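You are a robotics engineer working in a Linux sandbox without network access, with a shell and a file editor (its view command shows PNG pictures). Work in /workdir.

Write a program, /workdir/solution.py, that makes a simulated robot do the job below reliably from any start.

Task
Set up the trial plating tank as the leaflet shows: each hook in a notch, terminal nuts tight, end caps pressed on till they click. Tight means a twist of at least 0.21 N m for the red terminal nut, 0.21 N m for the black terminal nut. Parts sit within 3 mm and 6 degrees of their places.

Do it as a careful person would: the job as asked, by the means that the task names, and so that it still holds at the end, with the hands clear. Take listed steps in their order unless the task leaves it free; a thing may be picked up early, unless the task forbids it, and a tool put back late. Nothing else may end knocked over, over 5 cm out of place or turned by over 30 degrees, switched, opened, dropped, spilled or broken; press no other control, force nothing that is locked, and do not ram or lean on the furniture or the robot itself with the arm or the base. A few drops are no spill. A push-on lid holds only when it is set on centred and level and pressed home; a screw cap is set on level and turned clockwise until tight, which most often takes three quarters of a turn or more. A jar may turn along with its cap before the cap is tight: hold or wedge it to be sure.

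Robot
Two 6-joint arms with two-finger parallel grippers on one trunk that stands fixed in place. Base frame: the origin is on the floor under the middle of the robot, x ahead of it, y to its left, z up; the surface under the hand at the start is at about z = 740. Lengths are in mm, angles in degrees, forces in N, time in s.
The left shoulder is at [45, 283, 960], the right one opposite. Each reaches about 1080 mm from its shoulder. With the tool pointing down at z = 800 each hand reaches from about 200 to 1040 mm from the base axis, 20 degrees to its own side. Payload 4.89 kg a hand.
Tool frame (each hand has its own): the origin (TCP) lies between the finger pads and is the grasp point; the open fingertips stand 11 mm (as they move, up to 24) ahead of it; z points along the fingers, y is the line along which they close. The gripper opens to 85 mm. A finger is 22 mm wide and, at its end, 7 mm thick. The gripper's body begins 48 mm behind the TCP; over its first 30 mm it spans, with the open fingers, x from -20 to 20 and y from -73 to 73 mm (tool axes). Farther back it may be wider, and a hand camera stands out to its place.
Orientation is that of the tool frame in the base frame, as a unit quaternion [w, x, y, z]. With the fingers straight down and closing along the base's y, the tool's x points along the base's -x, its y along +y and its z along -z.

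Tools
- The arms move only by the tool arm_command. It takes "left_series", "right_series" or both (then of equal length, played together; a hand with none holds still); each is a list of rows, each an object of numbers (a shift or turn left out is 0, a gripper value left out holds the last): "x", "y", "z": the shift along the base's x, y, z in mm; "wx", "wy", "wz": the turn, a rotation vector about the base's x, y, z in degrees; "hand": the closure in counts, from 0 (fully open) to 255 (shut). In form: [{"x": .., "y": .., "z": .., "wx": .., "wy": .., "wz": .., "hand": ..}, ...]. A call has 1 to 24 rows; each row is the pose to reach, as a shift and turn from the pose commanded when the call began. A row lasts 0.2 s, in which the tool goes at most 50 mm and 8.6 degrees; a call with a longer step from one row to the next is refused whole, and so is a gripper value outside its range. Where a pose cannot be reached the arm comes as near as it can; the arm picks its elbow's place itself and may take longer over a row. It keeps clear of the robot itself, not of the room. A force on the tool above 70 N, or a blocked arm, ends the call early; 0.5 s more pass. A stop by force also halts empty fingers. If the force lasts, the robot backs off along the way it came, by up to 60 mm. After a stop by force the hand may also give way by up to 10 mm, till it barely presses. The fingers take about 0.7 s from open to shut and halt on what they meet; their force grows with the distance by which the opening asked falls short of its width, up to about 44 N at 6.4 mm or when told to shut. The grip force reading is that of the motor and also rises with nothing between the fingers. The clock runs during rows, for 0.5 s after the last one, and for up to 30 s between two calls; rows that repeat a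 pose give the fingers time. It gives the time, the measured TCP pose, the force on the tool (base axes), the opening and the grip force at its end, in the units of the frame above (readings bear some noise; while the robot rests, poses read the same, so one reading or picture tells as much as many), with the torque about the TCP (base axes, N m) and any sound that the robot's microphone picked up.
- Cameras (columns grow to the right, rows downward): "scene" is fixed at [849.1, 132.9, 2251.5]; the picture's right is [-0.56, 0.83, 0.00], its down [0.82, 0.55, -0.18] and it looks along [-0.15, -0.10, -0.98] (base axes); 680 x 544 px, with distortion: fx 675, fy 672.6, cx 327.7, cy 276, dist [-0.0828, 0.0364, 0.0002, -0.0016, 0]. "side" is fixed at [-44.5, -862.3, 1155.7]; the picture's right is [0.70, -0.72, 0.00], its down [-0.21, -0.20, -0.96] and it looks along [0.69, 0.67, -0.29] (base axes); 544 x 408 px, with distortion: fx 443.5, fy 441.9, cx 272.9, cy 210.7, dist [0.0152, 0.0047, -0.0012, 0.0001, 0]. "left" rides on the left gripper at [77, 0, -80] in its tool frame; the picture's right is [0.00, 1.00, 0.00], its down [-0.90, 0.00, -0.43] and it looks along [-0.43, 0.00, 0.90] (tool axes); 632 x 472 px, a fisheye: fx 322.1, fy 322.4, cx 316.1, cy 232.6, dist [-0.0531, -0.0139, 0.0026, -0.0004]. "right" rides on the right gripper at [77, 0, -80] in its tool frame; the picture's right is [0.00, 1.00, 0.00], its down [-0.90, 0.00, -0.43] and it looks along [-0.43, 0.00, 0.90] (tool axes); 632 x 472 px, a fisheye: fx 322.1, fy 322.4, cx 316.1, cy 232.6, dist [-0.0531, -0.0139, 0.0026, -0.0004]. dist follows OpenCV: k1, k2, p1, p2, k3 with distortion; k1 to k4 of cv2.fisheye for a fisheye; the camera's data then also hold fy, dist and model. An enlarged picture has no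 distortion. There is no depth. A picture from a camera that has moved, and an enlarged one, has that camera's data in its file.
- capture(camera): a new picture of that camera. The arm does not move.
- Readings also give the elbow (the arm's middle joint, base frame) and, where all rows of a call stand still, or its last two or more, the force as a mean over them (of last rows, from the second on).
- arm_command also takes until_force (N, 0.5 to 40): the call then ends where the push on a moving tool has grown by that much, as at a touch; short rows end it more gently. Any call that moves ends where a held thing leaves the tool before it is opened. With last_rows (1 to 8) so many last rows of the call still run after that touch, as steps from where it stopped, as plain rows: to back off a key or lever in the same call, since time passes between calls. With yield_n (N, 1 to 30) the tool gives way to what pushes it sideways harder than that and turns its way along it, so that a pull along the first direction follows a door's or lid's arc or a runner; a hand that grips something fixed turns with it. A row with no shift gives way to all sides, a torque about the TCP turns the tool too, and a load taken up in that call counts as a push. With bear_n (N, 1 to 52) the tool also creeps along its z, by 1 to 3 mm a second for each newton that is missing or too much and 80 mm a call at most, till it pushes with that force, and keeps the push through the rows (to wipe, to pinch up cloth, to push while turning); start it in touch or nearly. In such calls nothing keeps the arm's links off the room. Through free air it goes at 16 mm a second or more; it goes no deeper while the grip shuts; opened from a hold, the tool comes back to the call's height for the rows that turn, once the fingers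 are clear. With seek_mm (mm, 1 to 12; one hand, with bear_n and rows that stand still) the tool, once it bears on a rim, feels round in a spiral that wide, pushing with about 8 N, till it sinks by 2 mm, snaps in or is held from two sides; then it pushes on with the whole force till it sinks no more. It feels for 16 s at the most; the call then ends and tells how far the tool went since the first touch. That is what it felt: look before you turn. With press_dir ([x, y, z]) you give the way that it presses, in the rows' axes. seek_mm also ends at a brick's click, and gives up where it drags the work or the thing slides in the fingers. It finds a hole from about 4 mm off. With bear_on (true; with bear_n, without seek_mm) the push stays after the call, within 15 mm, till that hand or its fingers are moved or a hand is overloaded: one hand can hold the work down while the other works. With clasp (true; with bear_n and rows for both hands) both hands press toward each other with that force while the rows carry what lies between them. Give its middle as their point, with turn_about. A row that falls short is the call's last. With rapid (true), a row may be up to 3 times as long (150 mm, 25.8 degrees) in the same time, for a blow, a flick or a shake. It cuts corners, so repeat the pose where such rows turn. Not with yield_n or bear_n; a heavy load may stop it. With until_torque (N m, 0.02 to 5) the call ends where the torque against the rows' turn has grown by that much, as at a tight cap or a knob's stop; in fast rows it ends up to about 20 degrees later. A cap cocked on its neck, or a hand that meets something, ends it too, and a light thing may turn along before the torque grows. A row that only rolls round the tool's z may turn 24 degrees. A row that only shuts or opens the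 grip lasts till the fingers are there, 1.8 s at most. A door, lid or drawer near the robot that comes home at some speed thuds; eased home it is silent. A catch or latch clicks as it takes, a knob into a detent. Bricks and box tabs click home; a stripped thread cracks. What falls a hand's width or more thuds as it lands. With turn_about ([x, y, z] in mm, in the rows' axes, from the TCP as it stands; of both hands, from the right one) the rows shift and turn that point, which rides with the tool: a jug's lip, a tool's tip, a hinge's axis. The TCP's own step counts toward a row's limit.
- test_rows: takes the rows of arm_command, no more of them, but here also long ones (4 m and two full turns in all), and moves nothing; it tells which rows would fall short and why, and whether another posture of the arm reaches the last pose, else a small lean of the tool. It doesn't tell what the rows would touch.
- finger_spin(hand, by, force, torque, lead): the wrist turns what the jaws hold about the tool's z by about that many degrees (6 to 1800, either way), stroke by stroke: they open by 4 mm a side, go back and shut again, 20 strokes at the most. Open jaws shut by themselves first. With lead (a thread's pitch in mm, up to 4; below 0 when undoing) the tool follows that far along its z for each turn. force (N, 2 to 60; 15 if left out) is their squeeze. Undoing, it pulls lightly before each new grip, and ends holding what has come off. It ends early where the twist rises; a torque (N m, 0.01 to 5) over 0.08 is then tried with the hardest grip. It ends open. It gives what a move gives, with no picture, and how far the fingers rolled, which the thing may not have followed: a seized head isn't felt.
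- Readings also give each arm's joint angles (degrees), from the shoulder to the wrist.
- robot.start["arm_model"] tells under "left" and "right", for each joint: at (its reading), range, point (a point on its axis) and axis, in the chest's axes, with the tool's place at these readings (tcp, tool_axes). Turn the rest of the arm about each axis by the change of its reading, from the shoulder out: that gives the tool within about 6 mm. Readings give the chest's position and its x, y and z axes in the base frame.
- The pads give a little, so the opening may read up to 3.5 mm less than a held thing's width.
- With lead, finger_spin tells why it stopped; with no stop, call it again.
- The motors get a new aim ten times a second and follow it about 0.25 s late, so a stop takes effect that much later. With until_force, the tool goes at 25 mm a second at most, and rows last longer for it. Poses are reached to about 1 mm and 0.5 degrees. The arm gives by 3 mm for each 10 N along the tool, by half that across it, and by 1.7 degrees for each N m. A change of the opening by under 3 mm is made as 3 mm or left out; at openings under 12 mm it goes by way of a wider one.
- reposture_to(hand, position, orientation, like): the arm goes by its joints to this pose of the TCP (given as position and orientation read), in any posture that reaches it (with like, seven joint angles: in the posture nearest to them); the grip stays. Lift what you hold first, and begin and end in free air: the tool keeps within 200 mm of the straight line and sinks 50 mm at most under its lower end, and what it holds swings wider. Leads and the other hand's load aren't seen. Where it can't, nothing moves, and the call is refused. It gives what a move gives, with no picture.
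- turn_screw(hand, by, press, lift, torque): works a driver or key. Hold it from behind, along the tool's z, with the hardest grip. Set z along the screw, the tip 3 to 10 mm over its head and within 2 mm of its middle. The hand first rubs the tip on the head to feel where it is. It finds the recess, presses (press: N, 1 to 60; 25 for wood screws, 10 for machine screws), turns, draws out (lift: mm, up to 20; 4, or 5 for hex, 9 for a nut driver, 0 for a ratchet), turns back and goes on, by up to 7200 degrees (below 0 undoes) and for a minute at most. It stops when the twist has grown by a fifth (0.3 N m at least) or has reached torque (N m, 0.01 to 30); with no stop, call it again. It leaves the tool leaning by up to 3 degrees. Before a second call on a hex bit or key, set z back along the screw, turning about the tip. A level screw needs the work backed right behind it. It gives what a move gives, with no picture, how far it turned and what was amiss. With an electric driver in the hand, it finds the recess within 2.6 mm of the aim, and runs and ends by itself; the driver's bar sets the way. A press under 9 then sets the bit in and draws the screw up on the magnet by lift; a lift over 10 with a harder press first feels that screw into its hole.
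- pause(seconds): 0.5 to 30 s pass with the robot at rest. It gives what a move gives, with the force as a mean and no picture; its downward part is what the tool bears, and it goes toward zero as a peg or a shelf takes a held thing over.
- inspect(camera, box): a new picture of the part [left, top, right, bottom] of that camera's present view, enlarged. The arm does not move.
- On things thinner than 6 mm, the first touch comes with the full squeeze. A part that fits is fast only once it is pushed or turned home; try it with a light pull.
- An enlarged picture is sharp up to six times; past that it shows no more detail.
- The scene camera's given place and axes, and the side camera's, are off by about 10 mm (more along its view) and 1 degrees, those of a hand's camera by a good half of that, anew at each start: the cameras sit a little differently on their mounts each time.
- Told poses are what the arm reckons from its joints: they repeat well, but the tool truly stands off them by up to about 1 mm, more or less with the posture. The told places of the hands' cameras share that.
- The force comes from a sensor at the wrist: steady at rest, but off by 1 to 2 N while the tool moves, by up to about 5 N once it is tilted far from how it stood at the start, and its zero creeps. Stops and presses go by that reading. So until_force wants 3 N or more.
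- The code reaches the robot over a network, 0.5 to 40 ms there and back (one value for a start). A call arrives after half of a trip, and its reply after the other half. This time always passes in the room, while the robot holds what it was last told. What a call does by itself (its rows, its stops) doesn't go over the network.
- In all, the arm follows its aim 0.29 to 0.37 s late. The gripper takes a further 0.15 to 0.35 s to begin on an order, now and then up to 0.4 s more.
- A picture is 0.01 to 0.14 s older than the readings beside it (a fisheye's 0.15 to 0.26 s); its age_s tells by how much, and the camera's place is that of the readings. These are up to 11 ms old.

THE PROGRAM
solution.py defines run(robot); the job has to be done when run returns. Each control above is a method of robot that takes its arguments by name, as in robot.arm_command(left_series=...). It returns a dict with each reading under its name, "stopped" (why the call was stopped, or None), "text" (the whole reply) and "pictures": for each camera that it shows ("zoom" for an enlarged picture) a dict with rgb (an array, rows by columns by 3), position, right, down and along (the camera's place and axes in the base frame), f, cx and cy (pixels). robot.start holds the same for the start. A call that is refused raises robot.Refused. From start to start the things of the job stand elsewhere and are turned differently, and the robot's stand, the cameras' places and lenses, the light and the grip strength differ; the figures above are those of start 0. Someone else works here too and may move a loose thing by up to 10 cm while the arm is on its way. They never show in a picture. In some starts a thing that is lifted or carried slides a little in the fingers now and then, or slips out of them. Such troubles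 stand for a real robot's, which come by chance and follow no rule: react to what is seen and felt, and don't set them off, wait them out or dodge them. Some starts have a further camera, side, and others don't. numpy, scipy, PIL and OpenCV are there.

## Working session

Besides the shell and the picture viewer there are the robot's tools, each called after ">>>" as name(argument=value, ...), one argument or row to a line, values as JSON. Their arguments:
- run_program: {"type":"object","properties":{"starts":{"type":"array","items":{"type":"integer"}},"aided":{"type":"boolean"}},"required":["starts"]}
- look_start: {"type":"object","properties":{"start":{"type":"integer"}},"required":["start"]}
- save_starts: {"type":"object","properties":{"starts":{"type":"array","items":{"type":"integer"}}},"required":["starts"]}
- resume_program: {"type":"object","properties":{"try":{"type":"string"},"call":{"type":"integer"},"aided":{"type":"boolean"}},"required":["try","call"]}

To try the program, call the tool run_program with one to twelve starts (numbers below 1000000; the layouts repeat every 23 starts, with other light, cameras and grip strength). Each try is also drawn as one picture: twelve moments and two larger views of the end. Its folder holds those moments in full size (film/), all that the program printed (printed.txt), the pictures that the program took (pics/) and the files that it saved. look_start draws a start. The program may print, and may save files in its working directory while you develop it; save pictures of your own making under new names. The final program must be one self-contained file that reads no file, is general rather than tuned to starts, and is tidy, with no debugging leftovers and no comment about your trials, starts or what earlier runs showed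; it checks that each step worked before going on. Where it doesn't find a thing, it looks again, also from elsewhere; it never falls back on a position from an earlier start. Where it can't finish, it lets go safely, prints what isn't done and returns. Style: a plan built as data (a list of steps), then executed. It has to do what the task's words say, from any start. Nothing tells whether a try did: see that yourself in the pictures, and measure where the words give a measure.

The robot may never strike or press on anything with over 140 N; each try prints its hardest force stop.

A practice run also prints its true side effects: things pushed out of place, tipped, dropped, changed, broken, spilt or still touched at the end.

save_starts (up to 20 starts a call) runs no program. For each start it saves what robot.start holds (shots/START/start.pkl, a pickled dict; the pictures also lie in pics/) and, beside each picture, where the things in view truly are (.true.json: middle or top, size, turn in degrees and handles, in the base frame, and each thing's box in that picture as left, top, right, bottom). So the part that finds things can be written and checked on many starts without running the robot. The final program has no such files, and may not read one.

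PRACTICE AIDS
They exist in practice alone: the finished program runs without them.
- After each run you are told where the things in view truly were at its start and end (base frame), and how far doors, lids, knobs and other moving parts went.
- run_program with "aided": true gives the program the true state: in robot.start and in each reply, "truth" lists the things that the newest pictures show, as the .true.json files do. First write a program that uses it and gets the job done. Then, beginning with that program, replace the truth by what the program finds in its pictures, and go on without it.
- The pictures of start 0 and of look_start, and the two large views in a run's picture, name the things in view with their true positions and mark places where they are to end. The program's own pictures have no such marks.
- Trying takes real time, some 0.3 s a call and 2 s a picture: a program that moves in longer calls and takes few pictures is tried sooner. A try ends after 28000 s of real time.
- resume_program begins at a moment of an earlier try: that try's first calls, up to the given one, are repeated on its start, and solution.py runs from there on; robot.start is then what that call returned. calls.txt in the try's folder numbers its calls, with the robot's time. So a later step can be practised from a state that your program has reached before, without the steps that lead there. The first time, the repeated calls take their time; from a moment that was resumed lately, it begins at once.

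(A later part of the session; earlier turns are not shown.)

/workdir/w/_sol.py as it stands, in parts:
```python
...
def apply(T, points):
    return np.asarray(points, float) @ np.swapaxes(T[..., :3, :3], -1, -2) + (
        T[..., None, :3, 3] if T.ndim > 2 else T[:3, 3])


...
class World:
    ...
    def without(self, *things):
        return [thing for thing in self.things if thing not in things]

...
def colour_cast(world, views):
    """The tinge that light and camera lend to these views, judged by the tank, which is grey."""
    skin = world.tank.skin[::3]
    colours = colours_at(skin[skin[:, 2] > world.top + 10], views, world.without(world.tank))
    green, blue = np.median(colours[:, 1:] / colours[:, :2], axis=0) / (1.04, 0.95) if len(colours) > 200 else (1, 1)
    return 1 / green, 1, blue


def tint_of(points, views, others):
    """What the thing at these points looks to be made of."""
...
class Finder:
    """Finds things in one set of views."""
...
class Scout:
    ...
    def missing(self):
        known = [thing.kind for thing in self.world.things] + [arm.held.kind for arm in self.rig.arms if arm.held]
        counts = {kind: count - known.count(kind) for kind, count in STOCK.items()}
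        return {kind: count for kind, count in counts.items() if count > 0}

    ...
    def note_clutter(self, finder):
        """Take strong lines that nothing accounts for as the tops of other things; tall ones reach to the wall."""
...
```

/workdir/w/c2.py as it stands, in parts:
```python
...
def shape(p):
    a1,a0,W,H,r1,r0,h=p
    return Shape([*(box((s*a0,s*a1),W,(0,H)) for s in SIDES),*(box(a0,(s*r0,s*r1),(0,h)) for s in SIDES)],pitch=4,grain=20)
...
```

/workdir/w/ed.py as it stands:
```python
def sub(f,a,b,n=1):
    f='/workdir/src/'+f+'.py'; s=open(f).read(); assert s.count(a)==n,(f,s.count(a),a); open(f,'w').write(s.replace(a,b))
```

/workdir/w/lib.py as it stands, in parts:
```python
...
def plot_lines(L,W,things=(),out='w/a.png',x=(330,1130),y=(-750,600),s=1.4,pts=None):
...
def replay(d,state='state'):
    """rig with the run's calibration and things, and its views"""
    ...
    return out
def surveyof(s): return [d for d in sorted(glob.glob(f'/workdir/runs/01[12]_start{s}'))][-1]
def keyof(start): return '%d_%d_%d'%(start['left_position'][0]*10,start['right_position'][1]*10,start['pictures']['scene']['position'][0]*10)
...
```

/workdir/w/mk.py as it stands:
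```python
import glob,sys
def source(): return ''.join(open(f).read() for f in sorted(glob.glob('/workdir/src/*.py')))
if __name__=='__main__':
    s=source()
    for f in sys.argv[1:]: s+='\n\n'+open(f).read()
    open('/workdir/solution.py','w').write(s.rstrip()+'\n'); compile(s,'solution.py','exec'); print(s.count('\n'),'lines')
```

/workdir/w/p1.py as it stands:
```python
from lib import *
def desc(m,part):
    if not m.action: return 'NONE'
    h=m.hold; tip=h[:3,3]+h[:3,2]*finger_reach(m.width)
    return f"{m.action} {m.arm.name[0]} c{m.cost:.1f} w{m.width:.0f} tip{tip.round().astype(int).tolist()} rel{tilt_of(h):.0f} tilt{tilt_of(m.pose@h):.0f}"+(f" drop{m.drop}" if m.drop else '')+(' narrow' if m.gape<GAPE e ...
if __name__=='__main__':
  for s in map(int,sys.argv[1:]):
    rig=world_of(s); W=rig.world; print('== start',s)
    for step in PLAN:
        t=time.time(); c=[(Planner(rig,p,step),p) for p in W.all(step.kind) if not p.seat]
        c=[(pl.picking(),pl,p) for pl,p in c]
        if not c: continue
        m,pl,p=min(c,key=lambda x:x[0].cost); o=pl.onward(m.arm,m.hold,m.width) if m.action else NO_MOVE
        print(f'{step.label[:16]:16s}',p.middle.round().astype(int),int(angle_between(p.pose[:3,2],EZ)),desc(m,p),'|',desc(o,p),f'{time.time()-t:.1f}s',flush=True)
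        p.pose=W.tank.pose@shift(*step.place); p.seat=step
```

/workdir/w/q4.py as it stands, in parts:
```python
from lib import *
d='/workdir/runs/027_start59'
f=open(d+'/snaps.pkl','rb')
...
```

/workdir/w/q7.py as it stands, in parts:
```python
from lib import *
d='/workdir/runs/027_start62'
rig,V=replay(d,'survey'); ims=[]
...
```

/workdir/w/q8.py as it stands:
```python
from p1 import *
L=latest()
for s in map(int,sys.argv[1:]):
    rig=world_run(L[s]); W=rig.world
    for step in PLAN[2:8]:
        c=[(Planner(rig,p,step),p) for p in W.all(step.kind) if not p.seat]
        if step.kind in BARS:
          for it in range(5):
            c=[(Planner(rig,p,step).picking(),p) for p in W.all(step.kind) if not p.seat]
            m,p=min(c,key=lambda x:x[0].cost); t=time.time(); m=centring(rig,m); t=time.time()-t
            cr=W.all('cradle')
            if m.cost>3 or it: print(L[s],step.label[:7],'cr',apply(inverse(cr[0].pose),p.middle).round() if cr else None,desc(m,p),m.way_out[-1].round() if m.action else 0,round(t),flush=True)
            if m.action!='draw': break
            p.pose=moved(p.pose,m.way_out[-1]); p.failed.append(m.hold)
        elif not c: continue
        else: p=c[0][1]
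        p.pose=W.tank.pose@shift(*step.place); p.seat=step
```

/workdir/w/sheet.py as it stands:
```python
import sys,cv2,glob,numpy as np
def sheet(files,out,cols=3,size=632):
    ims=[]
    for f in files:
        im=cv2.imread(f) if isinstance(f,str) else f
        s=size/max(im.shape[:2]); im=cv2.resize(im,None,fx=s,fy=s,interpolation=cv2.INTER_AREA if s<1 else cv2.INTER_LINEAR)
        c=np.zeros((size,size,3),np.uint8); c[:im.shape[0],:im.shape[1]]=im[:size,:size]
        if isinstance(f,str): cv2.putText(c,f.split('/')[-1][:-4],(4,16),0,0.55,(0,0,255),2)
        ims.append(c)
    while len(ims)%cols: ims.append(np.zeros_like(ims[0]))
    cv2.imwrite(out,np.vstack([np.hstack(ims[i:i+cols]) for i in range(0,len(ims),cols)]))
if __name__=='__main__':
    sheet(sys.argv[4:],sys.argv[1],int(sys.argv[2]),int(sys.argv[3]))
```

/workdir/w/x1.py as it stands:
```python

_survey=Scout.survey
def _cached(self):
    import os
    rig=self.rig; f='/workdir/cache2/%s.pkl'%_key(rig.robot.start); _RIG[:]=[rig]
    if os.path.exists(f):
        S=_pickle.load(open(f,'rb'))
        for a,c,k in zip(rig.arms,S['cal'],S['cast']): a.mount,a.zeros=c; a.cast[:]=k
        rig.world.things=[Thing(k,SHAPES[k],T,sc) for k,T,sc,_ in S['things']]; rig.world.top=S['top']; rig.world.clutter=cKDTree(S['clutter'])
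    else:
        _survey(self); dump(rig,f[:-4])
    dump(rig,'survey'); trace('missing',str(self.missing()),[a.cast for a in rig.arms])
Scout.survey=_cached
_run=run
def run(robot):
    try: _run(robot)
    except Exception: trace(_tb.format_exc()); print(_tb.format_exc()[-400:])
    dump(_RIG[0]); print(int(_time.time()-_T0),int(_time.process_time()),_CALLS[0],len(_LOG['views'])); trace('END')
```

```bash
cd /workdir/w && export OMP_NUM_THREADS=1 OPENBLAS_NUM_THREADS=1 && python3 - <<'EOF'
from ed import sub
sub('75_room','itertools.product((45, 30), bearing','itertools.product((45, 25, 11), bearing')
EOF
python3 lib.py; python3 q8.py 3 7 15 9; cat > q10.py <<'EOF'
from lib import *
# replay white balance and flanks on start 59 and 62
for d in ('027_start59','027_start62'):
    d='/workdir/runs/'+d; rig,V=replay(d,'survey'); W=rig.world; views=V['over'][:42]
    for arm in rig.arms: arm.cast[:]=colour_cast(W,[v for v in views if v.hand==arm.name]); print(arm.cast)
    print([(t.kind,tint_of(apply(t.pose,t.shape.cores),views,W.without(t))) for t in W.loose])
    t=time.time(); F=Finder(W,views); sc=Scout(rig); n=len(W.clutter.data); sc.note_clutter(F); print(n,len(W.clutter.data),time.time()-t, sc.headroom, sc.missing())
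    c=W.clutter.data
    im=plot_lines([],[],W.things,None,x=(250,1150),y=(-1150,1150),s=0.6,pts=c[c[:,2]<830]); im2=plot_lines([],[],W.things,None,x=(250,1150),y=(-1150,1150),s=0.6,pts=c[c[:,2]>830])
    cv2.imwrite('a.png' if '59' in d else 'b.png',np.vstack([im,im2]))
EOF
python3 q10.py
```

```text
024_start49 cathode cr [  3. -70.   7.] pick l c3.6 w13 tip[-24, 0, 7] rel15 tilt15 [ 0.  0. 70.] 0
024_start49 back an cr [-0. 42. 21.] draw l c6.4 w13 tip[-66, 0, 5] rel15 tilt15 narrow [ 0. 11.  0.] 2
024_start49 back an cr [-0. 31. 21.] pick l c1.5 w13 tip[3, 0, -3] rel15 tilt15 [-90.   3.  92.] 0
024_start53 back an cr None draw r c5.5 w13 tip[-64, 0, 6] rel45 tilt45 [-1. 45.  0.] 4
024_start53 back an cr None pick r c0.8 w13 tip[0, 0, -3] rel0 tilt1 [ 0.  0. 70.] 0
027_start61 cathode cr [-18. 202.   7.] draw l c5.8 w13 tip[-64, 0, 6] rel45 tilt45 [-0. 45.  0.] 1
027_start61 cathode cr [-21. 247.   7.] pick l c1.3 w13 tip[-1, 0, 4] rel15 tilt15 [ 0.  0. 70.] 0
027_start55 back an cr [-0. 43. 22.] pick r c7.8 w13 tip[33, 0, 4] rel60 tilt60 [-112.    0.   70.] 0
[1.14 1.   0.93]
[1.02 1.   0.95]
[('heater', 'red'), ('air pipe', 'blue'), ('anode bar', 'copper'), ('anode bar', 'copper'), ('cathode bar', 'brass'), ('panel', 'brass'), ('anode', 'pale'), ('anode', 'pale'), ('anode', 'grey'), ('anode', 'grey'), ('red nut', 'red'), ('red nut', 'red'), ('black nut', 'dark'), ('cap', 'pale'), ('cap', 'pale'), ('cap', 'pale'), ('thermometer', 'grey'), ('panel', 'brass')]
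3761 8527 13.368818759918213 60 {'panel': 1}
[1.07 1.   0.93]
[1.03 1.   0.93]
[('anode bar', 'copper'), ('anode bar', 'copper'), ('cathode bar', 'brass'), ('panel', 'brass'), ('panel', 'brass'), ('panel', 'brass'), ('anode', 'pale'), ('anode', 'grey'), ('anode', 'pale'), ('red nut', 'red'), ('red nut', 'red'), ('black nut', 'dark'), ('thermometer', 'pale'), ('cap', 'pale'), ('cap', 'pale'), ('cap', 'pale'), ('anode', 'pale')]
4106 8872 12.77616262435913 160 {'heater': 1, 'air pipe': 1}
```

View /workdir/w/a.png

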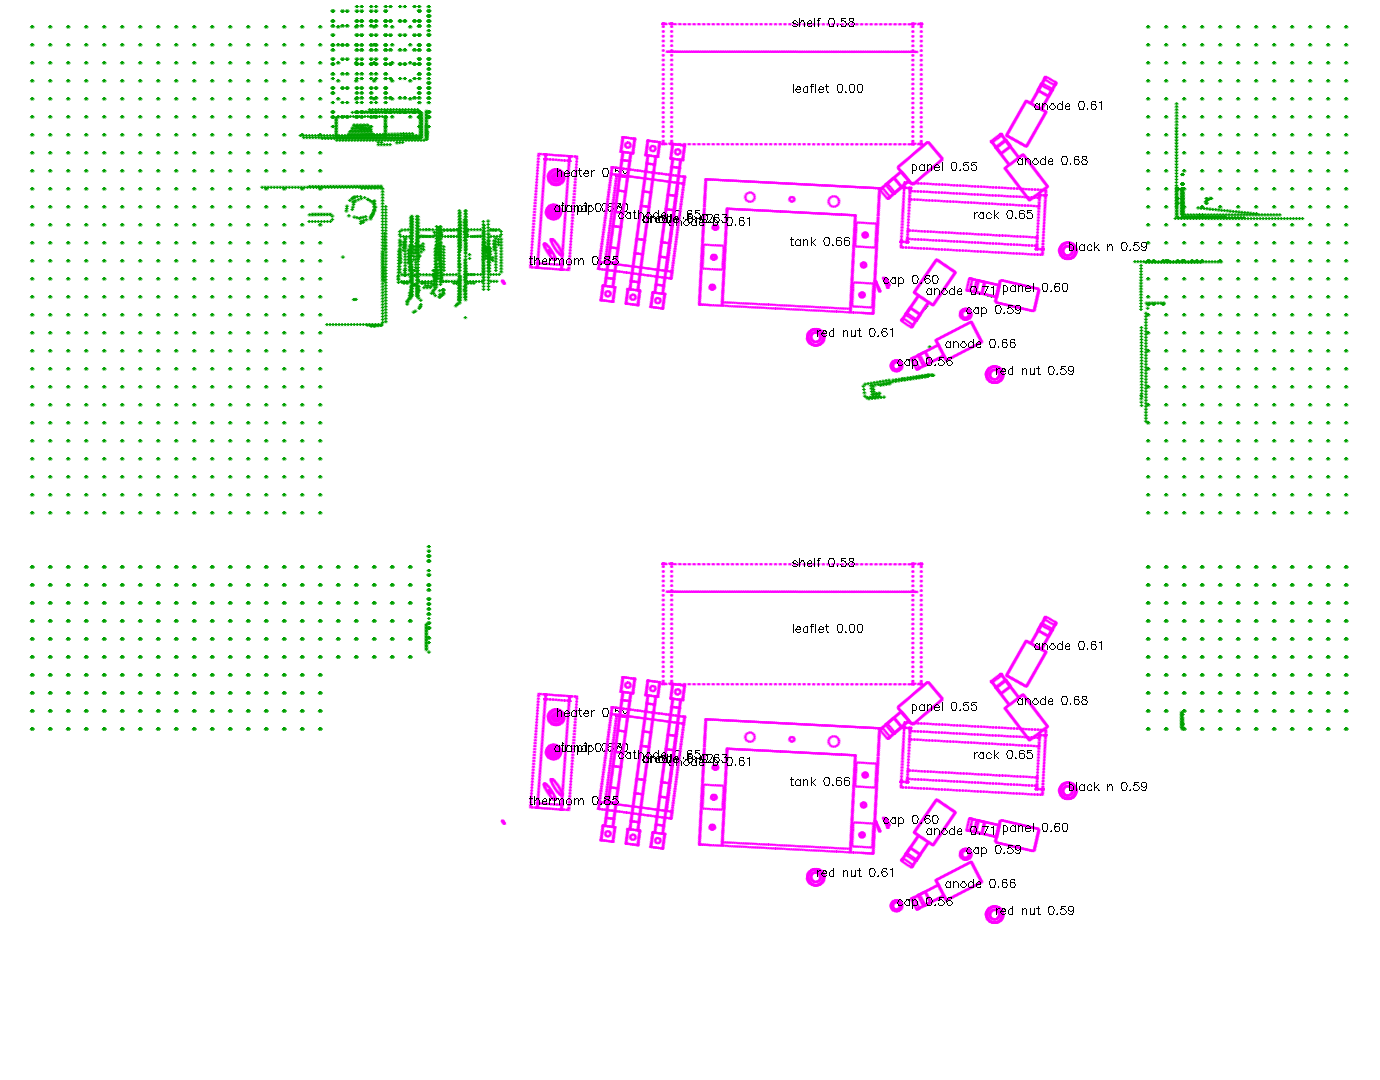

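```bash
cd /workdir && python3 w/mk.py w/trace.py w/x1.py && df -h /workdir | tail -1 && du -sh runs
```

```text
3113 lines
/dev/vda        252G   12G   70G  15% /
10G	runs
```

>>> run_program(
  starts=[59,61,62,67,68,69,70,71,72,73,74,76],
)

```text
start 59: the program ran to its end; ended at 5571 s after 3097 calls; force stops 0; side effects: none; picture: runs/028_start59/film.png
truly, at the start (base frame, mm): trial tank middle [740.0, -165.0, 811.0], turned -93.0 degrees; anode bar middle [774.0, 38.0, 761.0], turned -8.0 degrees; nickel anode middle [875.0, -544.0, 748.0], turned 127.0 degrees; nickel anode middle [570.0, -425.0, 745.0], turned -153.0 degrees; cathode bar middle [785.0, 121.0, 761.0], turned -8.0 degrees; brass test panel middle [664.0, -520.0, 744.0], turned 167.0 degrees; brass test panel middle [507.0, -347.0, 761.0], turned 99.0 degrees; brass test panel middle [862.0, -363.0, 744.0], turned -140.0 degrees; anode bar middle [779.0, 79.0, 761.0], turned -8.0 degrees; nickel anode middle [966.0, -572.0, 745.0], turned 60.0 degrees; nickel anode middle [659.0, -393.0, 745.0], turned -124.0 degrees; immersion heater middle [855.0, 224.0, 820.0], turned -94.0 degrees; stem thermometer middle [709.0, 268.0, 755.0], turned 29.0 degrees; air pipe middle [798.0, 228.0, 817.0], turned -94.0 degrees; red terminal nut middle [589.0, -209.0, 751.0], turned 49.0 degrees; end cap middle [540.0, -343.0, 749.0], turned 111.0 degrees
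truly, at the end (base frame, mm): trial tank middle [740.0, -166.0, 811.0], turned -93.0 degrees; anode bar middle [766.0, -167.0, 870.0], turned -93.0 degrees; nickel anode middle [763.0, -208.0, 828.0], turned -93.0 degrees; nickel anode middle [667.0, -121.0, 828.0], turned -91.0 degrees; cathode bar middle [716.0, -164.0, 870.0], turned 87.0 degrees; brass test panel middle [716.0, -165.0, 828.0], turned -93.0 degrees; brass test panel middle [712.0, -223.0, 828.0], turned -93.0 degrees; brass test panel middle [719.0, -105.0, 828.0], turned -93.0 degrees; anode bar middle [665.0, -161.0, 870.0], turned 87.0 degrees; nickel anode middle [767.0, -127.0, 828.0], turned -93.0 degrees; nickel anode middle [662.0, -202.0, 828.0], turned -92.0 degrees; immersion heater middle [822.0, -100.0, 833.0], turned -93.0 degrees; stem thermometer middle [818.0, -170.0, 822.0], turned 174.0 degrees; air pipe middle [814.0, -240.0, 830.0], turned 151.0 degrees; red terminal nut middle [758.0, -292.0, 884.0], turned -87.0 degrees; end cap middle [772.0, -42.0, 882.0], turned -161.0 degrees
The tank is set up.
3842 500 3097 831

start 61: the program ran to its end; ended at 2746 s after 1196 calls; force stops 0; side effects: none; picture: runs/028_start61/film.png
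truly, at the start (base frame, mm): trial tank middle [691.0, 46.0, 811.0], turned 180.0 degrees; anode bar middle [503.0, 159.0, 747.0], turned 91.0 degrees; nickel anode middle [666.0, -373.0, 750.0], turned 154.0 degrees; nickel anode middle [873.0, -355.0, 745.0], turned 58.0 degrees; cathode bar middle [684.0, 458.0, 747.0], turned -180.0 degrees; brass test panel middle [799.0, -278.0, 747.0], turned 109.0 degrees; brass test panel middle [817.0, -137.0, 744.0], turned 176.0 degrees; brass test panel middle [751.0, -211.0, 750.0], turned -98.0 degrees; anode bar middle [691.0, 255.0, 761.0], turned -3.0 degrees; nickel anode middle [496.0, -259.0, 745.0], turned 21.0 degrees; nickel anode middle [842.0, -211.0, 793.0], turned 134.0 degrees; immersion heater middle [767.0, 381.0, 820.0], turned -94.0 degrees; stem thermometer middle [664.0, 306.0, 750.0], turned -135.0 degrees; air pipe middle [709.0, 385.0, 817.0], turned -94.0 degrees; red terminal nut middle [563.0, -116.0, 751.0], turned -39.0 degrees; end cap middle [625.0, -176.0, 749.0], turned 91.0 degrees
truly, at the end (base frame, mm): trial tank middle [691.0, 46.0, 811.0], turned 180.0 degrees; anode bar middle [691.0, 21.0, 870.0], turned 180.0 degrees; nickel anode middle [651.0, 22.0, 828.0], turned 180.0 degrees; nickel anode middle [732.0, 22.0, 828.0], turned -180.0 degrees; cathode bar middle [691.0, 71.0, 870.0], turned 180.0 degrees; brass test panel middle [691.0, 70.0, 828.0], turned -180.0 degrees; brass test panel middle [752.0, 71.0, 828.0], turned -178.0 degrees; brass test panel middle [631.0, 71.0, 828.0], turned -179.0 degrees; anode bar middle [691.0, 120.0, 870.0], turned 0.0 degrees; nickel anode middle [651.0, 121.0, 828.0], turned 180.0 degrees; nickel anode middle [732.0, 121.0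, 828.0], turned 179.0 degrees; immersion heater middle [761.0, -33.0, 833.0], turned -178.0 degrees; stem thermometer middle [691.0, -33.0, 822.0], turned 163.0 degrees; air pipe middle [621.0, -32.0, 830.0], turned -155.0 degrees; red terminal nut middle [566.0, 21.0, 884.0], turned 18.0 degrees; end cap middle [816.0, 20.0, 882.0], turned -119.0 degrees
The tank is set up.
2025 186 1196 266

start 62: the program ran to its end; ended at 6054 s after 3495 calls; force stops 0; side effects: pt cap on the floor; picture: runs/028_start62/film.png
truly, at the start (base frame, mm): trial tank middle [692.0, -27.0, 811.0], turned -88.0 degrees; anode bar middle [504.0, 16.0, 747.0], turned 78.0 degrees; nickel anode middle [826.0, -219.0, 745.0], turned 157.0 degrees; nickel anode middle [682.0, -457.0, 745.0], turned -145.0 degrees; cathode bar middle [589.0, 313.0, 747.0], turned 1.0 degrees; brass test panel middle [852.0, -287.0, 744.0], turned 116.0 degrees; brass test panel middle [720.0, -334.0, 806.0], turned -62.0 degrees; brass test panel middle [440.0, -347.0, 744.0], turned -72.0 degrees; anode bar middle [513.0, 195.0, 756.0], turned -180.0 degrees; nickel anode middle [639.0, -318.0, 745.0], turned 2.0 degrees; nickel anode middle [875.0, -424.0, 745.0], turned 88.0 degrees; immersion heater middle [763.0, 404.0, 820.0], turned -76.0 degrees; stem thermometer middle [584.0, 475.0, 796.0], turned -76.0 degrees; air pipe middle [707.0, 389.0, 817.0], turned -76.0 degrees; red terminal nut middle [422.0, -116.0, 751.0], turned -100.0 degrees; end cap middle [459.0, -206.0, 749.0], turned -82.0 degrees
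truly, at the end (base frame, mm): trial tank middle [691.0, -27.0, 811.0], turned -88.0 degrees; anode bar middle [716.0, -26.0, 870.0], turned 92.0 degrees; nickel anode middle [349.0, 25.0, 745.0], turned 82.0 degrees; nickel anode middle [667.0, -534.0, 745.0], turned -178.0 degrees; cathode bar middle [667.0, -28.0, 870.0], turned 92.0 degrees; brass test panel middle [851.0, -287.0, 744.0], turned 117.0 degrees; brass test panel middle [721.0, -334.0, 806.0], turned -63.0 degrees; brass test panel middle [440.0, -347.0, 744.0], turned -71.0 degrees; anode bar middle [617.0, -29.0, 870.0], turned -88.0 degrees; nickel anode middle [639.0, -318.0, 745.0], turned 2.0 degrees; nickel anode middle [875.0, -424.0, 745.0], turned 88.0 degrees; immersion heater middle [768.0, 45.0, 833.0], turned -87.0 degrees; stem thermometer middle [770.0, -25.0, 822.0], turned -146.0 degrees; air pipe middle [772.0, -94.0, 830.0], turned -5.0 degrees; red terminal nut middle [721.0, -151.0, 884.0], turned 3.0 degrees; end cap middle [613.0, 96.0, 882.0], turned 36.0 degrees
Stopped early: no further cap was found.
Not done: back end cap, panel at -60 mm, panel at 0 mm, panel at 60 mm, front anode at -40 mm, front anode at 40 mm, back anode at -40 mm, back anode at 40 mm.
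3924 533 3495 1016

start 67: the program ran to its end; ended at 2268 s after 984 calls; force stops 0; side effects: none; picture: runs/028_start67/film.png
truly, at the start (base frame, mm): trial tank middle [634.0, 32.0, 811.0], turned -87.0 degrees; anode bar middle [567.0, 239.0, 761.0], turned -6.0 degrees; nickel anode middle [431.0, 0.0, 745.0], turned -129.0 degrees; nickel anode middle [556.0, -320.0, 752.0], turned -66.0 degrees; cathode bar middle [576.0, 323.0, 761.0], turned -6.0 degrees; brass test panel middle [745.0, -300.0, 795.0], turned -108.0 degrees; brass test panel middle [398.0, -283.0, 744.0], turned -35.0 degrees; brass test panel middle [452.0, -365.0, 744.0], turned 32.0 degrees; anode bar middle [572.0, 281.0, 761.0], turned -6.0 degrees; nickel anode middle [799.0, -208.0, 745.0], turned 83.0 degrees; nickel anode middle [656.0, -415.0, 745.0], turned -106.0 degrees; immersion heater middle [667.0, 438.0, 820.0], turned -83.0 degrees; stem thermometer middle [745.0, 571.0, 796.0], turned 108.0 degrees; air pipe middle [610.0, 430.0, 817.0], turned -83.0 degrees; red terminal nut middle [414.0, 114.0, 751.0], turned -93.0 degrees; end cap middle [487.0, -84.0, 749.0], turned -27.0 degrees
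truly, at the end (base frame, mm): trial tank middle [634.0, 31.0, 811.0], turned -87.0 degrees; anode bar middle [660.0, 32.0, 870.0], turned -87.0 degrees; nickel anode middle [558.0, 66.0, 828.0], turned -87.0 degrees; nickel anode middle [658.0, 72.0, 828.0], turned -86.0 degrees; cathode bar middle [610.0, 30.0, 870.0], turned -87.0 degrees; brass test panel middle [613.0, -29.0, 828.0], turned -87.0 degrees; brass test panel middle [610.0, 29.0, 828.0], turned -87.0 degrees; brass test panel middle [607.0, 89.0, 828.0], turned -87.0 degrees; anode bar middle [560.0, 26.0, 870.0], turned 93.0 degrees; nickel anode middle [662.0, -8.0, 828.0], turned -87.0 degrees; nickel anode middle [562.0, -14.0, 828.0], turned -87.0 degrees; immersion heater middle [709.0, 106.0, 833.0], turned -84.0 degrees; stem thermometer middle [713.0, 36.0, 822.0], turned 56.0 degrees; air pipe middle [717.0, -34.0, 830.0], turned 112.0 degrees; red terminal nut middle [667.0, -92.0, 884.0], turned -6.0 degrees; end cap middle [652.0, 157.0, 882.0], turned 44.0 degrees
The tank is set up.
1748 124 984 219

start 68: the program ran to its end; ended at 4565 s after 2366 calls; force stops 0; side effects: none; picture: runs/028_start68/film.png
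truly, at the start (base frame, mm): trial tank middle [630.0, -91.0, 811.0], turned -90.0 degrees; anode bar middle [590.0, 118.0, 761.0], turned 2.0 degrees; nickel anode middle [440.0, -119.0, 745.0], turned -79.0 degrees; nickel anode middle [772.0, -473.0, 749.0], turned -149.0 degrees; cathode bar middle [664.0, 213.0, 761.0], turned 8.0 degrees; brass test panel middle [557.0, -293.0, 744.0], turned 129.0 degrees; brass test panel middle [503.0, -225.0, 744.0], turned 51.0 degrees; brass test panel middle [844.0, -327.0, 744.0], turned 95.0 degrees; anode bar middle [589.0, 160.0, 761.0], turned 2.0 degrees; nickel anode middle [733.0, -369.0, 748.0], turned 157.0 degrees; nickel anode middle [475.0, -364.0, 745.0], turned 15.0 degrees; immersion heater middle [716.0, 340.0, 820.0], turned -75.0 degrees; stem thermometer middle [561.0, 309.0, 808.0], turned -144.0 degrees; air pipe middle [660.0, 325.0, 817.0], turned -75.0 degrees; red terminal nut middle [784.0, -133.0, 751.0], turned 87.0 degrees; end cap middle [432.0, -65.0, 749.0], turned 76.0 degrees
truly, at the end (base frame, mm): trial tank middle [625.0, -90.0, 811.0], turned -90.0 degrees; anode bar middle [651.0, -90.0, 870.0], turned 90.0 degrees; nickel anode middle [551.0, -130.0, 828.0], turned -89.0 degrees; nickel anode middle [651.0, -50.0, 828.0], turned -89.0 degrees; cathode bar middle [601.0, -90.0, 870.0], turned 90.0 degrees; brass test panel middle [601.0, -30.0, 828.0], turned -90.0 degrees; brass test panel middle [601.0, -151.0, 828.0], turned -90.0 degrees; brass test panel middle [600.0, -90.0, 828.0], turned -89.0 degrees; anode bar middle [551.0, -89.0, 870.0], turned -90.0 degrees; nickel anode middle [651.0, -131.0, 828.0], turned -89.0 degrees; nickel anode middle [551.0, -50.0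, 828.0], turned -90.0 degrees; immersion heater middle [704.0, -20.0, 833.0], turned -90.0 degrees; stem thermometer middle [704.0, -90.0, 822.0], turned 135.0 degrees; air pipe middle [704.0, -160.0, 830.0], turned -15.0 degrees; red terminal nut middle [651.0, -215.0, 884.0], turned -99.0 degrees; end cap middle [601.0, -215.0, 882.0], turned 160.0 degrees
The tank is set up.
3132 413 2366 630

start 69: the program ran to its end; ended at 2485 s after 1080 calls; force stops 0; side effects: none; picture: runs/028_start69/film.png
truly, at the start (base frame, mm): trial tank middle [613.0, -80.0, 811.0], turned 164.0 degrees; anode bar middle [657.0, 114.0, 761.0], turned 3.0 degrees; nickel anode middle [704.0, -585.0, 745.0], turned 16.0 degrees; nickel anode middle [797.0, -400.0, 750.0], turned -27.0 degrees; cathode bar middle [651.0, 382.0, 747.0], turned 175.0 degrees; brass test panel middle [486.0, -243.0, 744.0], turned 143.0 degrees; brass test panel middle [742.0, -289.0, 752.0], turned -88.0 degrees; brass test panel middle [477.0, -428.0, 744.0], turned 84.0 degrees; anode bar middle [654.0, 156.0, 761.0], turned 3.0 degrees; nickel anode middle [615.0, -500.0, 745.0], turned 51.0 degrees; nickel anode middle [736.0, -419.0, 753.0], turned -169.0 degrees; immersion heater middle [714.0, 290.0, 820.0], turned -87.0 degrees; stem thermometer middle [725.0, 227.0, 757.0], turned 51.0 degrees; air pipe middle [656.0, 287.0, 817.0], turned -87.0 degrees; red terminal nut middle [605.0, -284.0, 751.0], turned 76.0 degrees; end cap middle [414.0, -171.0, 749.0], turned 114.0 degrees
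truly, at the end (base frame, mm): trial tank middle [613.0, -80.0, 811.0], turned 164.0 degrees; anode bar middle [633.0, -9.0, 870.0], turned -16.0 degrees; nickel anode middle [596.0, 3.0, 828.0], turned 164.0 degrees; nickel anode middle [567.0, -93.0, 828.0], turned 164.0 degrees; cathode bar middle [619.0, -56.0, 870.0], turned 164.0 degrees; brass test panel middle [678.0, -73.0, 828.0], turned 165.0 degrees; brass test panel middle [561.0, -39.0, 828.0], turned 163.0 degrees; brass test panel middle [620.0, -57.0, 828.0], turned 164.0 degrees; anode bar middle [606.0, -105.0, 870.0], turned -16.0 degrees; nickel anode middle [672.0, -19.0, 828.0], turned 165.0 degrees; nickel anode middle [645.0, -116.0, 828.0], turned 164.0 degrees; immersion heater middle [658.0, -175.0, 833.0], turned 165.0 degrees; stem thermometer middle [591.0, -156.0, 822.0], turned 153.0 degrees; air pipe middle [523.0, -136.0, 830.0], turned 164.0 degrees; red terminal nut middle [485.0, -70.0, 884.0], turned -52.0 degrees; end cap middle [726.0, -139.0, 882.0], turned 126.0 degrees
The tank is set up.
1859 134 1080 235

start 70: the program ran to its end; ended at 3446 s after 1658 calls; force stops 0; side effects: none; picture: runs/028_start70/film.png
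truly, at the start (base frame, mm): trial tank middle [621.0, -179.0, 811.0], turned -93.0 degrees; anode bar middle [661.0, 22.0, 761.0], turned 8.0 degrees; nickel anode middle [768.0, -179.0, 745.0], turned -11.0 degrees; nickel anode middle [507.0, -483.0, 745.0], turned 153.0 degrees; cathode bar middle [649.0, 105.0, 761.0], turned 8.0 degrees; brass test panel middle [467.0, -106.0, 761.0], turned -99.0 degrees; brass test panel middle [745.0, -472.0, 750.0], turned -129.0 degrees; brass test panel middle [522.0, -407.0, 752.0], turned 78.0 degrees; anode bar middle [655.0, 63.0, 761.0], turned 8.0 degrees; nickel anode middle [764.0, -362.0, 779.0], turned -93.0 degrees; nickel anode middle [699.0, -401.0, 750.0], turned -100.0 degrees; immersion heater middle [624.0, 236.0, 820.0], turned -80.0 degrees; stem thermometer middle [716.0, 343.0, 762.0], turned -50.0 degrees; air pipe middle [567.0, 226.0, 817.0], turned -80.0 degrees; red terminal nut middle [442.0, -288.0, 751.0], turned 117.0 degrees; end cap middle [397.0, -133.0, 749.0], turned -99.0 degrees
truly, at the end (base frame, mm): trial tank middle [616.0, -178.0, 811.0], turned -93.0 degrees; anode bar middle [642.0, -179.0, 870.0], turned 87.0 degrees; nickel anode middle [540.0, -214.0, 828.0], turned -92.0 degrees; nickel anode middle [544.0, -134.0, 828.0], turned -93.0 degrees; cathode bar middle [592.0, -176.0, 870.0], turned 87.0 degrees; brass test panel middle [589.0, -237.0, 828.0], turned -93.0 degrees; brass test panel middle [595.0, -117.0, 828.0], turned -93.0 degrees; brass test panel middle [592.0, -176.0, 828.0], turned -93.0 degrees; anode bar middle [542.0, -174.0, 870.0], turned 87.0 degrees; nickel anode middle [644.0, -139.0, 828.0], turned -93.0 degrees; nickel anode middle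 [639.0, -219.0, 828.0], turned -93.0 degrees; immersion heater middle [698.0, -112.0, 833.0], turned -95.0 degrees; stem thermometer middle [695.0, -182.0, 822.0], turned -51.0 degrees; air pipe middle [691.0, -252.0, 830.0], turned -76.0 degrees; red terminal nut middle [635.0, -304.0, 884.0], turned 134.0 degrees; end cap middle [648.0, -54.0, 882.0], turned -49.0 degrees
The tank is set up.
2414 230 1658 376

start 71: the program ran to its end; ended at 5002 s after 2733 calls; force stops 0; side effects: none; picture: runs/028_start71/film.png
truly, at the start (base frame, mm): trial tank middle [662.0, -75.0, 811.0], turned -90.0 degrees; anode bar middle [632.0, 137.0, 761.0], turned 5.0 degrees; nickel anode middle [822.0, -252.0, 787.0], turned 90.0 degrees; nickel anode middle [879.0, -381.0, 752.0], turned -134.0 degrees; cathode bar middle [624.0, 221.0, 761.0], turned 5.0 degrees; brass test panel middle [553.0, -451.0, 744.0], turned -77.0 degrees; brass test panel middle [663.0, -319.0, 747.0], turned -7.0 degrees; brass test panel middle [875.0, -485.0, 744.0], turned 105.0 degrees; anode bar middle [637.0, 378.0, 747.0], turned -170.0 degrees; nickel anode middle [617.0, -416.0, 745.0], turned -139.0 degrees; nickel anode middle [801.0, -414.0, 754.0], turned 162.0 degrees; immersion heater middle [753.0, 300.0, 820.0], turned -90.0 degrees; stem thermometer middle [637.0, 300.0, 808.0], turned -90.0 degrees; air pipe middle [695.0, 300.0, 817.0], turned -90.0 degrees; red terminal nut middle [473.0, -111.0, 751.0], turned -59.0 degrees; end cap middle [423.0, -145.0, 749.0], turned 25.0 degrees
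truly, at the end (base frame, mm): trial tank middle [662.0, -75.0, 811.0], turned -90.0 degrees; anode bar middle [587.0, -74.0, 870.0], turned -90.0 degrees; nickel anode middle [686.0, -117.0, 828.0], turned -89.0 degrees; nickel anode middle [587.0, -115.0, 828.0], turned -90.0 degrees; cathode bar middle [637.0, -74.0, 870.0], turned -90.0 degrees; brass test panel middle [636.0, -135.0, 828.0], turned -89.0 degrees; brass test panel middle [638.0, -14.0, 828.0], turned -90.0 degrees; brass test panel middle [637.0, -75.0, 828.0], turned -89.0 degrees; anode bar middle [687.0, -76.0, 870.0], turned -90.0 degrees; nickel anode middle [587.0, -34.0, 828.0], turned -89.0 degrees; nickel anode middle [687.0, -36.0, 828.0], turned -91.0 degrees; immersion heater middle [741.0, -5.0, 833.0], turned -91.0 degrees; stem thermometer middle [741.0, -76.0, 822.0], turned 140.0 degrees; air pipe middle [740.0, -146.0, 830.0], turned -106.0 degrees; red terminal nut middle [586.0, -199.0, 884.0], turned -167.0 degrees; end cap middle [688.0, 50.0, 882.0], turned 131.0 degrees
The tank is set up.
3361 385 2733 748

start 72: the program ran to its end; ended at 4803 s after 2552 calls; force stops 0; side effects: pt stand was pushed out of place; picture: runs/028_start72/film.png
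truly, at the start (base frame, mm): trial tank middle [583.0, 51.0, 811.0], turned -4.0 degrees; anode bar middle [720.0, 207.0, 761.0], turned -2.0 degrees; nickel anode middle [588.0, -171.0, 745.0], turned -158.0 degrees; nickel anode middle [539.0, -198.0, 745.0], turned -29.0 degrees; cathode bar middle [721.0, 320.0, 747.0], turned -2.0 degrees; brass test panel middle [585.0, -415.0, 744.0], turned -45.0 degrees; brass test panel middle [867.0, -409.0, 754.0], turned 49.0 degrees; brass test panel middle [552.0, -304.0, 744.0], turned 117.0 degrees; anode bar middle [575.0, 267.0, 757.0], turned 177.0 degrees; nickel anode middle [739.0, -466.0, 745.0], turned 11.0 degrees; nickel anode middle [733.0, -399.0, 745.0], turned 98.0 degrees; immersion heater middle [702.0, 398.0, 820.0], turned -87.0 degrees; stem thermometer middle [765.0, 522.0, 796.0], turned 124.0 degrees; air pipe middle [645.0, 394.0, 817.0], turned -87.0 degrees; red terminal nut middle [389.0, -35.0, 751.0], turned 60.0 degrees; end cap middle [495.0, -64.0, 749.0], turned 158.0 degrees
truly, at the end (base frame, mm): trial tank middle [565.0, -70.0, 811.0], turned -8.0 degrees; anode bar middle [569.0, -45.0, 870.0], turned -8.0 degrees; nickel anode middle [594.0, -148.0, 828.0], turned -8.0 degrees; nickel anode middle [515.0, -137.0, 828.0], turned -8.0 degrees; cathode bar middle [561.0, -94.0, 870.0], turned 172.0 degrees; brass test panel middle [620.0, -101.0, 828.0], turned -8.0 degrees; brass test panel middle [560.0, -93.0, 828.0], turned -8.0 degrees; brass test panel middle [501.0, -85.0, 828.0], turned -7.0 degrees; anode bar middle [556.0, -144.0, 870.0], turned 172.0 degrees; nickel anode middle [607.0, -49.0, 828.0], turned -8.0 degrees; nickel anode middle [528.0, -39.0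, 828.0], turned -8.0 degrees; immersion heater middle [506.0, 18.0, 833.0], turned 139.0 degrees; stem thermometer middle [575.0, 9.0, 822.0], turned 52.0 degrees; air pipe middle [644.0, 0.0, 830.0], turned -120.0 degrees; red terminal nut middle [679.0, -160.0, 884.0], turned -133.0 degrees; end cap middle [685.0, -111.0, 882.0], turned 175.0 degrees
Stopped early: whatever was slid aside back in its place: too many moves.
Not done: whatever was slid aside back in its place.
3352 380 2552 657

start 73: the program ran to its end; ended at 2469 s after 1122 calls; force stops 0; side effects: none; picture: runs/028_start73/film.png
truly, at the start (base frame, mm): trial tank middle [650.0, -12.0, 811.0], turned -87.0 degrees; anode bar middle [572.0, 171.0, 758.0], turned -178.0 degrees; nickel anode middle [483.0, -395.0, 745.0], turned -99.0 degrees; nickel anode middle [830.0, -361.0, 745.0], turned -26.0 degrees; cathode bar middle [729.0, 289.0, 747.0], turned 179.0 degrees; brass test panel middle [506.0, -188.0, 744.0], turned 40.0 degrees; brass test panel middle [529.0, -299.0, 744.0], turned 120.0 degrees; brass test panel middle [420.0, -130.0, 754.0], turned -101.0 degrees; anode bar middle [702.0, 218.0, 761.0], turned 0.0 degrees; nickel anode middle [598.0, -361.0, 745.0], turned -3.0 degrees; nickel anode middle [720.0, -237.0, 751.0], turned 78.0 degrees; immersion heater middle [737.0, 366.0, 820.0], turned -92.0 degrees; stem thermometer middle [858.0, 462.0, 796.0], turned 67.0 degrees; air pipe middle [679.0, 368.0, 817.0], turned -92.0 degrees; red terminal nut middle [527.0, 58.0, 753.0], turned 55.0 degrees; end cap middle [564.0, -226.0, 749.0], turned 4.0 degrees
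truly, at the end (base frame, mm): trial tank middle [650.0, -12.0, 811.0], turned -87.0 degrees; anode bar middle [675.0, -10.0, 870.0], turned 93.0 degrees; nickel anode middle [673.0, 30.0, 828.0], turned -86.0 degrees; nickel anode middle [574.0, 24.0, 828.0], turned -87.0 degrees; cathode bar middle [626.0, -12.0, 870.0], turned -87.0 degrees; brass test panel middle [626.0, -13.0, 828.0], turned -86.0 degrees; brass test panel middle [623.0, 48.0, 828.0], turned -87.0 degrees; brass test panel middle [629.0, -73.0, 828.0], turned -85.0 degrees; anode bar middle [576.0, -16.0, 870.0], turned -87.0 degrees; nickel anode middle [577.0, -55.0, 828.0], turned -87.0 degrees; nickel anode middle [677.0, -51.0, 828.0], turned -86.0 degrees; immersion heater middle [725.0, 63.0, 833.0], turned -88.0 degrees; stem thermometer middle [729.0, -7.0, 822.0], turned 70.0 degrees; air pipe middle [732.0, -77.0, 830.0], turned -116.0 degrees; red terminal nut middle [682.0, -135.0, 884.0], turned -51.0 degrees; end cap middle [668.0, 115.0, 882.0], turned -106.0 degrees
The tank is set up.
1862 152 1122 250

start 74: the program ran to its end; ended at 2836 s after 1263 calls; force stops 0; side effects: none; picture: runs/028_start74/film.png
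truly, at the start (base frame, mm): trial tank middle [626.0, -68.0, 811.0], turned -91.0 degrees; anode bar middle [461.0, -3.0, 747.0], turned 96.0 degrees; nickel anode middle [800.0, -487.0, 745.0], turned 12.0 degrees; nickel anode middle [724.0, -545.0, 745.0], turned 68.0 degrees; cathode bar middle [676.0, 218.0, 761.0], turned -4.0 degrees; brass test panel middle [382.0, -375.0, 744.0], turned -47.0 degrees; brass test panel middle [598.0, -306.0, 747.0], turned -167.0 degrees; brass test panel middle [810.0, -323.0, 744.0], turned 100.0 degrees; anode bar middle [673.0, 176.0, 761.0], turned -4.0 degrees; nickel anode middle [559.0, -372.0, 745.0], turned -179.0 degrees; nickel anode middle [444.0, -260.0, 745.0], turned -164.0 degrees; immersion heater middle [659.0, 329.0, 820.0], turned -101.0 degrees; stem thermometer middle [776.0, 315.0, 750.0], turned 32.0 degrees; air pipe middle [602.0, 340.0, 817.0], turned -101.0 degrees; red terminal nut middle [463.0, -194.0, 751.0], turned 93.0 degrees; end cap middle [388.0, -177.0, 749.0], turned 74.0 degrees
truly, at the end (base frame, mm): trial tank middle [626.0, -68.0, 811.0], turned -91.0 degrees; anode bar middle [651.0, -69.0, 870.0], turned 89.0 degrees; nickel anode middle [552.0, -28.0, 828.0], turned -89.0 degrees; nickel anode middle [652.0, -30.0, 828.0], turned -91.0 degrees; cathode bar middle [602.0, -68.0, 870.0], turned 89.0 degrees; brass test panel middle [601.0, -128.0, 828.0], turned -89.0 degrees; brass test panel middle [603.0, -8.0, 828.0], turned -91.0 degrees; brass test panel middle [602.0, -69.0, 828.0], turned -90.0 degrees; anode bar middle [552.0, -67.0, 870.0], turned 89.0 degrees; nickel anode middle [650.0, -110.0, 828.0], turned -91.0 degrees; nickel anode middle [551.0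, -107.0, 828.0], turned -91.0 degrees; immersion heater middle [706.0, 1.0, 833.0], turned -92.0 degrees; stem thermometer middle [705.0, -70.0, 822.0], turned -37.0 degrees; air pipe middle [704.0, -140.0, 830.0], turned -90.0 degrees; red terminal nut middle [550.0, -192.0, 884.0], turned 74.0 degrees; end cap middle [654.0, 56.0, 882.0], turned 172.0 degrees
The tank is set up.
2069 180 1263 286

start 76: the program ran to its end; ended at 2390 s after 1084 calls; force stops 0; side effects: none; picture: runs/028_start76/film.png
truly, at the start (base frame, mm): trial tank middle [735.0, -118.0, 811.0], turned -88.0 degrees; anode bar middle [732.0, 71.0, 761.0], turned 2.0 degrees; nickel anode middle [766.0, -602.0, 745.0], turned -49.0 degrees; nickel anode middle [707.0, -375.0, 750.0], turned 126.0 degrees; cathode bar middle [729.0, 155.0, 761.0], turned 2.0 degrees; brass test panel middle [532.0, -474.0, 744.0], turned -108.0 degrees; brass test panel middle [564.0, -233.0, 744.0], turned 67.0 degrees; brass test panel middle [876.0, -325.0, 744.0], turned -164.0 degrees; anode bar middle [731.0, 113.0, 761.0], turned 2.0 degrees; nickel anode middle [767.0, -422.0, 751.0], turned 88.0 degrees; nickel anode middle [872.0, -476.0, 745.0], turned 163.0 degrees; immersion heater middle [785.0, 249.0, 820.0], turned -103.0 degrees; stem thermometer middle [673.0, 334.0, 750.0], turned 107.0 degrees; air pipe middle [729.0, 262.0, 817.0], turned -103.0 degrees; red terminal nut middle [485.0, -158.0, 751.0], turned -97.0 degrees; end cap middle [659.0, -303.0, 749.0], turned 6.0 degrees
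truly, at the end (base frame, mm): trial tank middle [735.0, -118.0, 811.0], turned -88.0 degrees; anode bar middle [760.0, -117.0, 870.0], turned -88.0 degrees; nickel anode middle [663.0, -161.0, 828.0], turned -88.0 degrees; nickel anode middle [660.0, -80.0, 828.0], turned -88.0 degrees; cathode bar middle [711.0, -120.0, 870.0], turned -88.0 degrees; brass test panel middle [711.0, -120.0, 828.0], turned -89.0 degrees; brass test panel middle [709.0, -59.0, 828.0], turned -88.0 degrees; brass test panel middle [712.0, -180.0, 828.0], turned -87.0 degrees; anode bar middle [661.0, -120.0, 870.0], turned -88.0 degrees; nickel anode middle [762.0, -156.0, 828.0], turned -88.0 degrees; nickel anode middle [760.0, -76.0, 828.0], turned -89.0 degrees; immersion heater middle [812.0, -46.0, 833.0], turned -90.0 degrees; stem thermometer middle [814.0, -116.0, 822.0], turned 89.0 degrees; air pipe middle [816.0, -186.0, 830.0], turned 2.0 degrees; red terminal nut middle [664.0, -245.0, 884.0], turned 152.0 degrees; end cap middle [714.0, -244.0, 882.0], turned 102.0 degrees
The tank is set up.
1796 140 1084 236
```

```bash
cd /workdir/w && python3 tr.py '028_start72' | cut -c1-5000
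```

```text
028_start72 (cf)(cf)(cf)(cf)(cf)(cf)(cf)(cf)(cf)(cf)(comb)(cf) #-2 #-1 #0 ks<g2 0.67 0.67 [-0.4,-0.2,0.1,0.2,0.2,7.3] n3>s<g2 0.60 0.60 [-0.1,0.1,-0.2,-0.1,0.0,-6.5] n4>s1, #1 khs0, #2 ks8,1, #3 ks1, #4 ks<al 0.05 None>(reloc)[[<tank [564,-75,811] z[0.0,-0.0,1.0] s0.60>]]r(cf) kr(cf) k<sight F 0.01 n26>(cf(comb)[[<anode [513,-254,745] z[-0.7,-0.68,0.22] s0.58>]] no)(reloc)[[<rack [685,-316,797] z[0.0,-0.0,1.0] s0.62>]](AGAIN)(cf(comb)[[<cap [470,-176,749] z[-0.0,-0.01,1.0] s0.67>]] no)(cf(comb)[[<cap [495,-180,749] z[0.0,-0.0,1.0] s0.53>]] no) ks0, ks1, #5 ks0, #6 k<unshi F 0.07 n40><c790 arm_command stopped in row 1 (right hand): the held thing left the tool; the commanded pose is now the measured one><g2 0.11 0.22 [0.0,0.0,0.0,0.0,0.0,0.0] n41><LOAD right 0.00 27.20 <red nut [827,-279,821] z[0.02,-0.0,1.0] s0.00>>(SEARCH)(comb)[[<red nut [827,-278,751] z[0.01,-0.0,1.0] s0.54>]] k<shut 0.00>(reloc)(cf(comb) no)<c880 the fingers did not get hold of the red nut> kr(cf) ks8,T #7 ks8,T #8(AGAIN)(SEARCH)(comb)[[<red nut [888,-321,751] z[0.02,-0.0,1.0] s0.56>]] k<unshi F 0.24 n55><g2 0.23 0.48 [0.3,-0.0,-8.2,0.1,0.0,0.0] n56>s<c1294 arm_command stopped in row 20 (right hand): the held thing left the tool; the commanded pose is now the measured one><HEARD thud><c1294 the right arm did not get there (stopped in row 20 (right hand): the held thing left the tool; the commanded p><LOAD right 0.00 27.20 <red nut [804,-193,912] z[-0.01,0.06,1.0] s0.00>>(SEARCH)(comb)[[<red nut [851,-354,753] z[-0.22,-0.98,0.01] s0.51>]](cf) khs8,T #9 k<shut 17.90>r(cf) ks3,* #10 SLIDEtank(reloc)(cf)(cf) kr(cf) ks<c1693 arm_command stopped in row 4 (left hand): the held thing left the tool; the commanded pose is now the measured one><HEARD thud><c1693 the left arm did not get there (stopped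 in row 4 (left hand): the held thing left the tool; the commanded pose><LOAD left 0.00 18.00 <cap [712,-60,923] z[-0.03,0.01,1.0] s0.00>>(SEARCH)(comb)[[<cap [763,-49,749] z[-0.0,-0.0,1.0] s0.54>]] ks3,* #11 SLIDEtank(reloc)(cf) ks3,* #12 k<sight F 0.08 n81>(cf(comb)[[<panel [550,-319,744] z[0.93,0.27,0.23] s0.70>]] no)(reloc) khs-1, #13 kh<g2 0.54 0.71 [4.8,-0.1,-1.1,0.2,2.7,-0.0] n90>hs-0, #14 SLIDErack(reloc)(cf(comb)[[<panel [574,-436,744] z[-0.87,-0.44,0.23] s0.72>]] no) k<c2040 stopped in row 12 (right hand): the held thing left the tool; the commanded pose is now the measured one><c2040 the right arm was stopped in row 12 (right hand): the held thing left the tool; the commanded pose is now the ><LOAD ri
```

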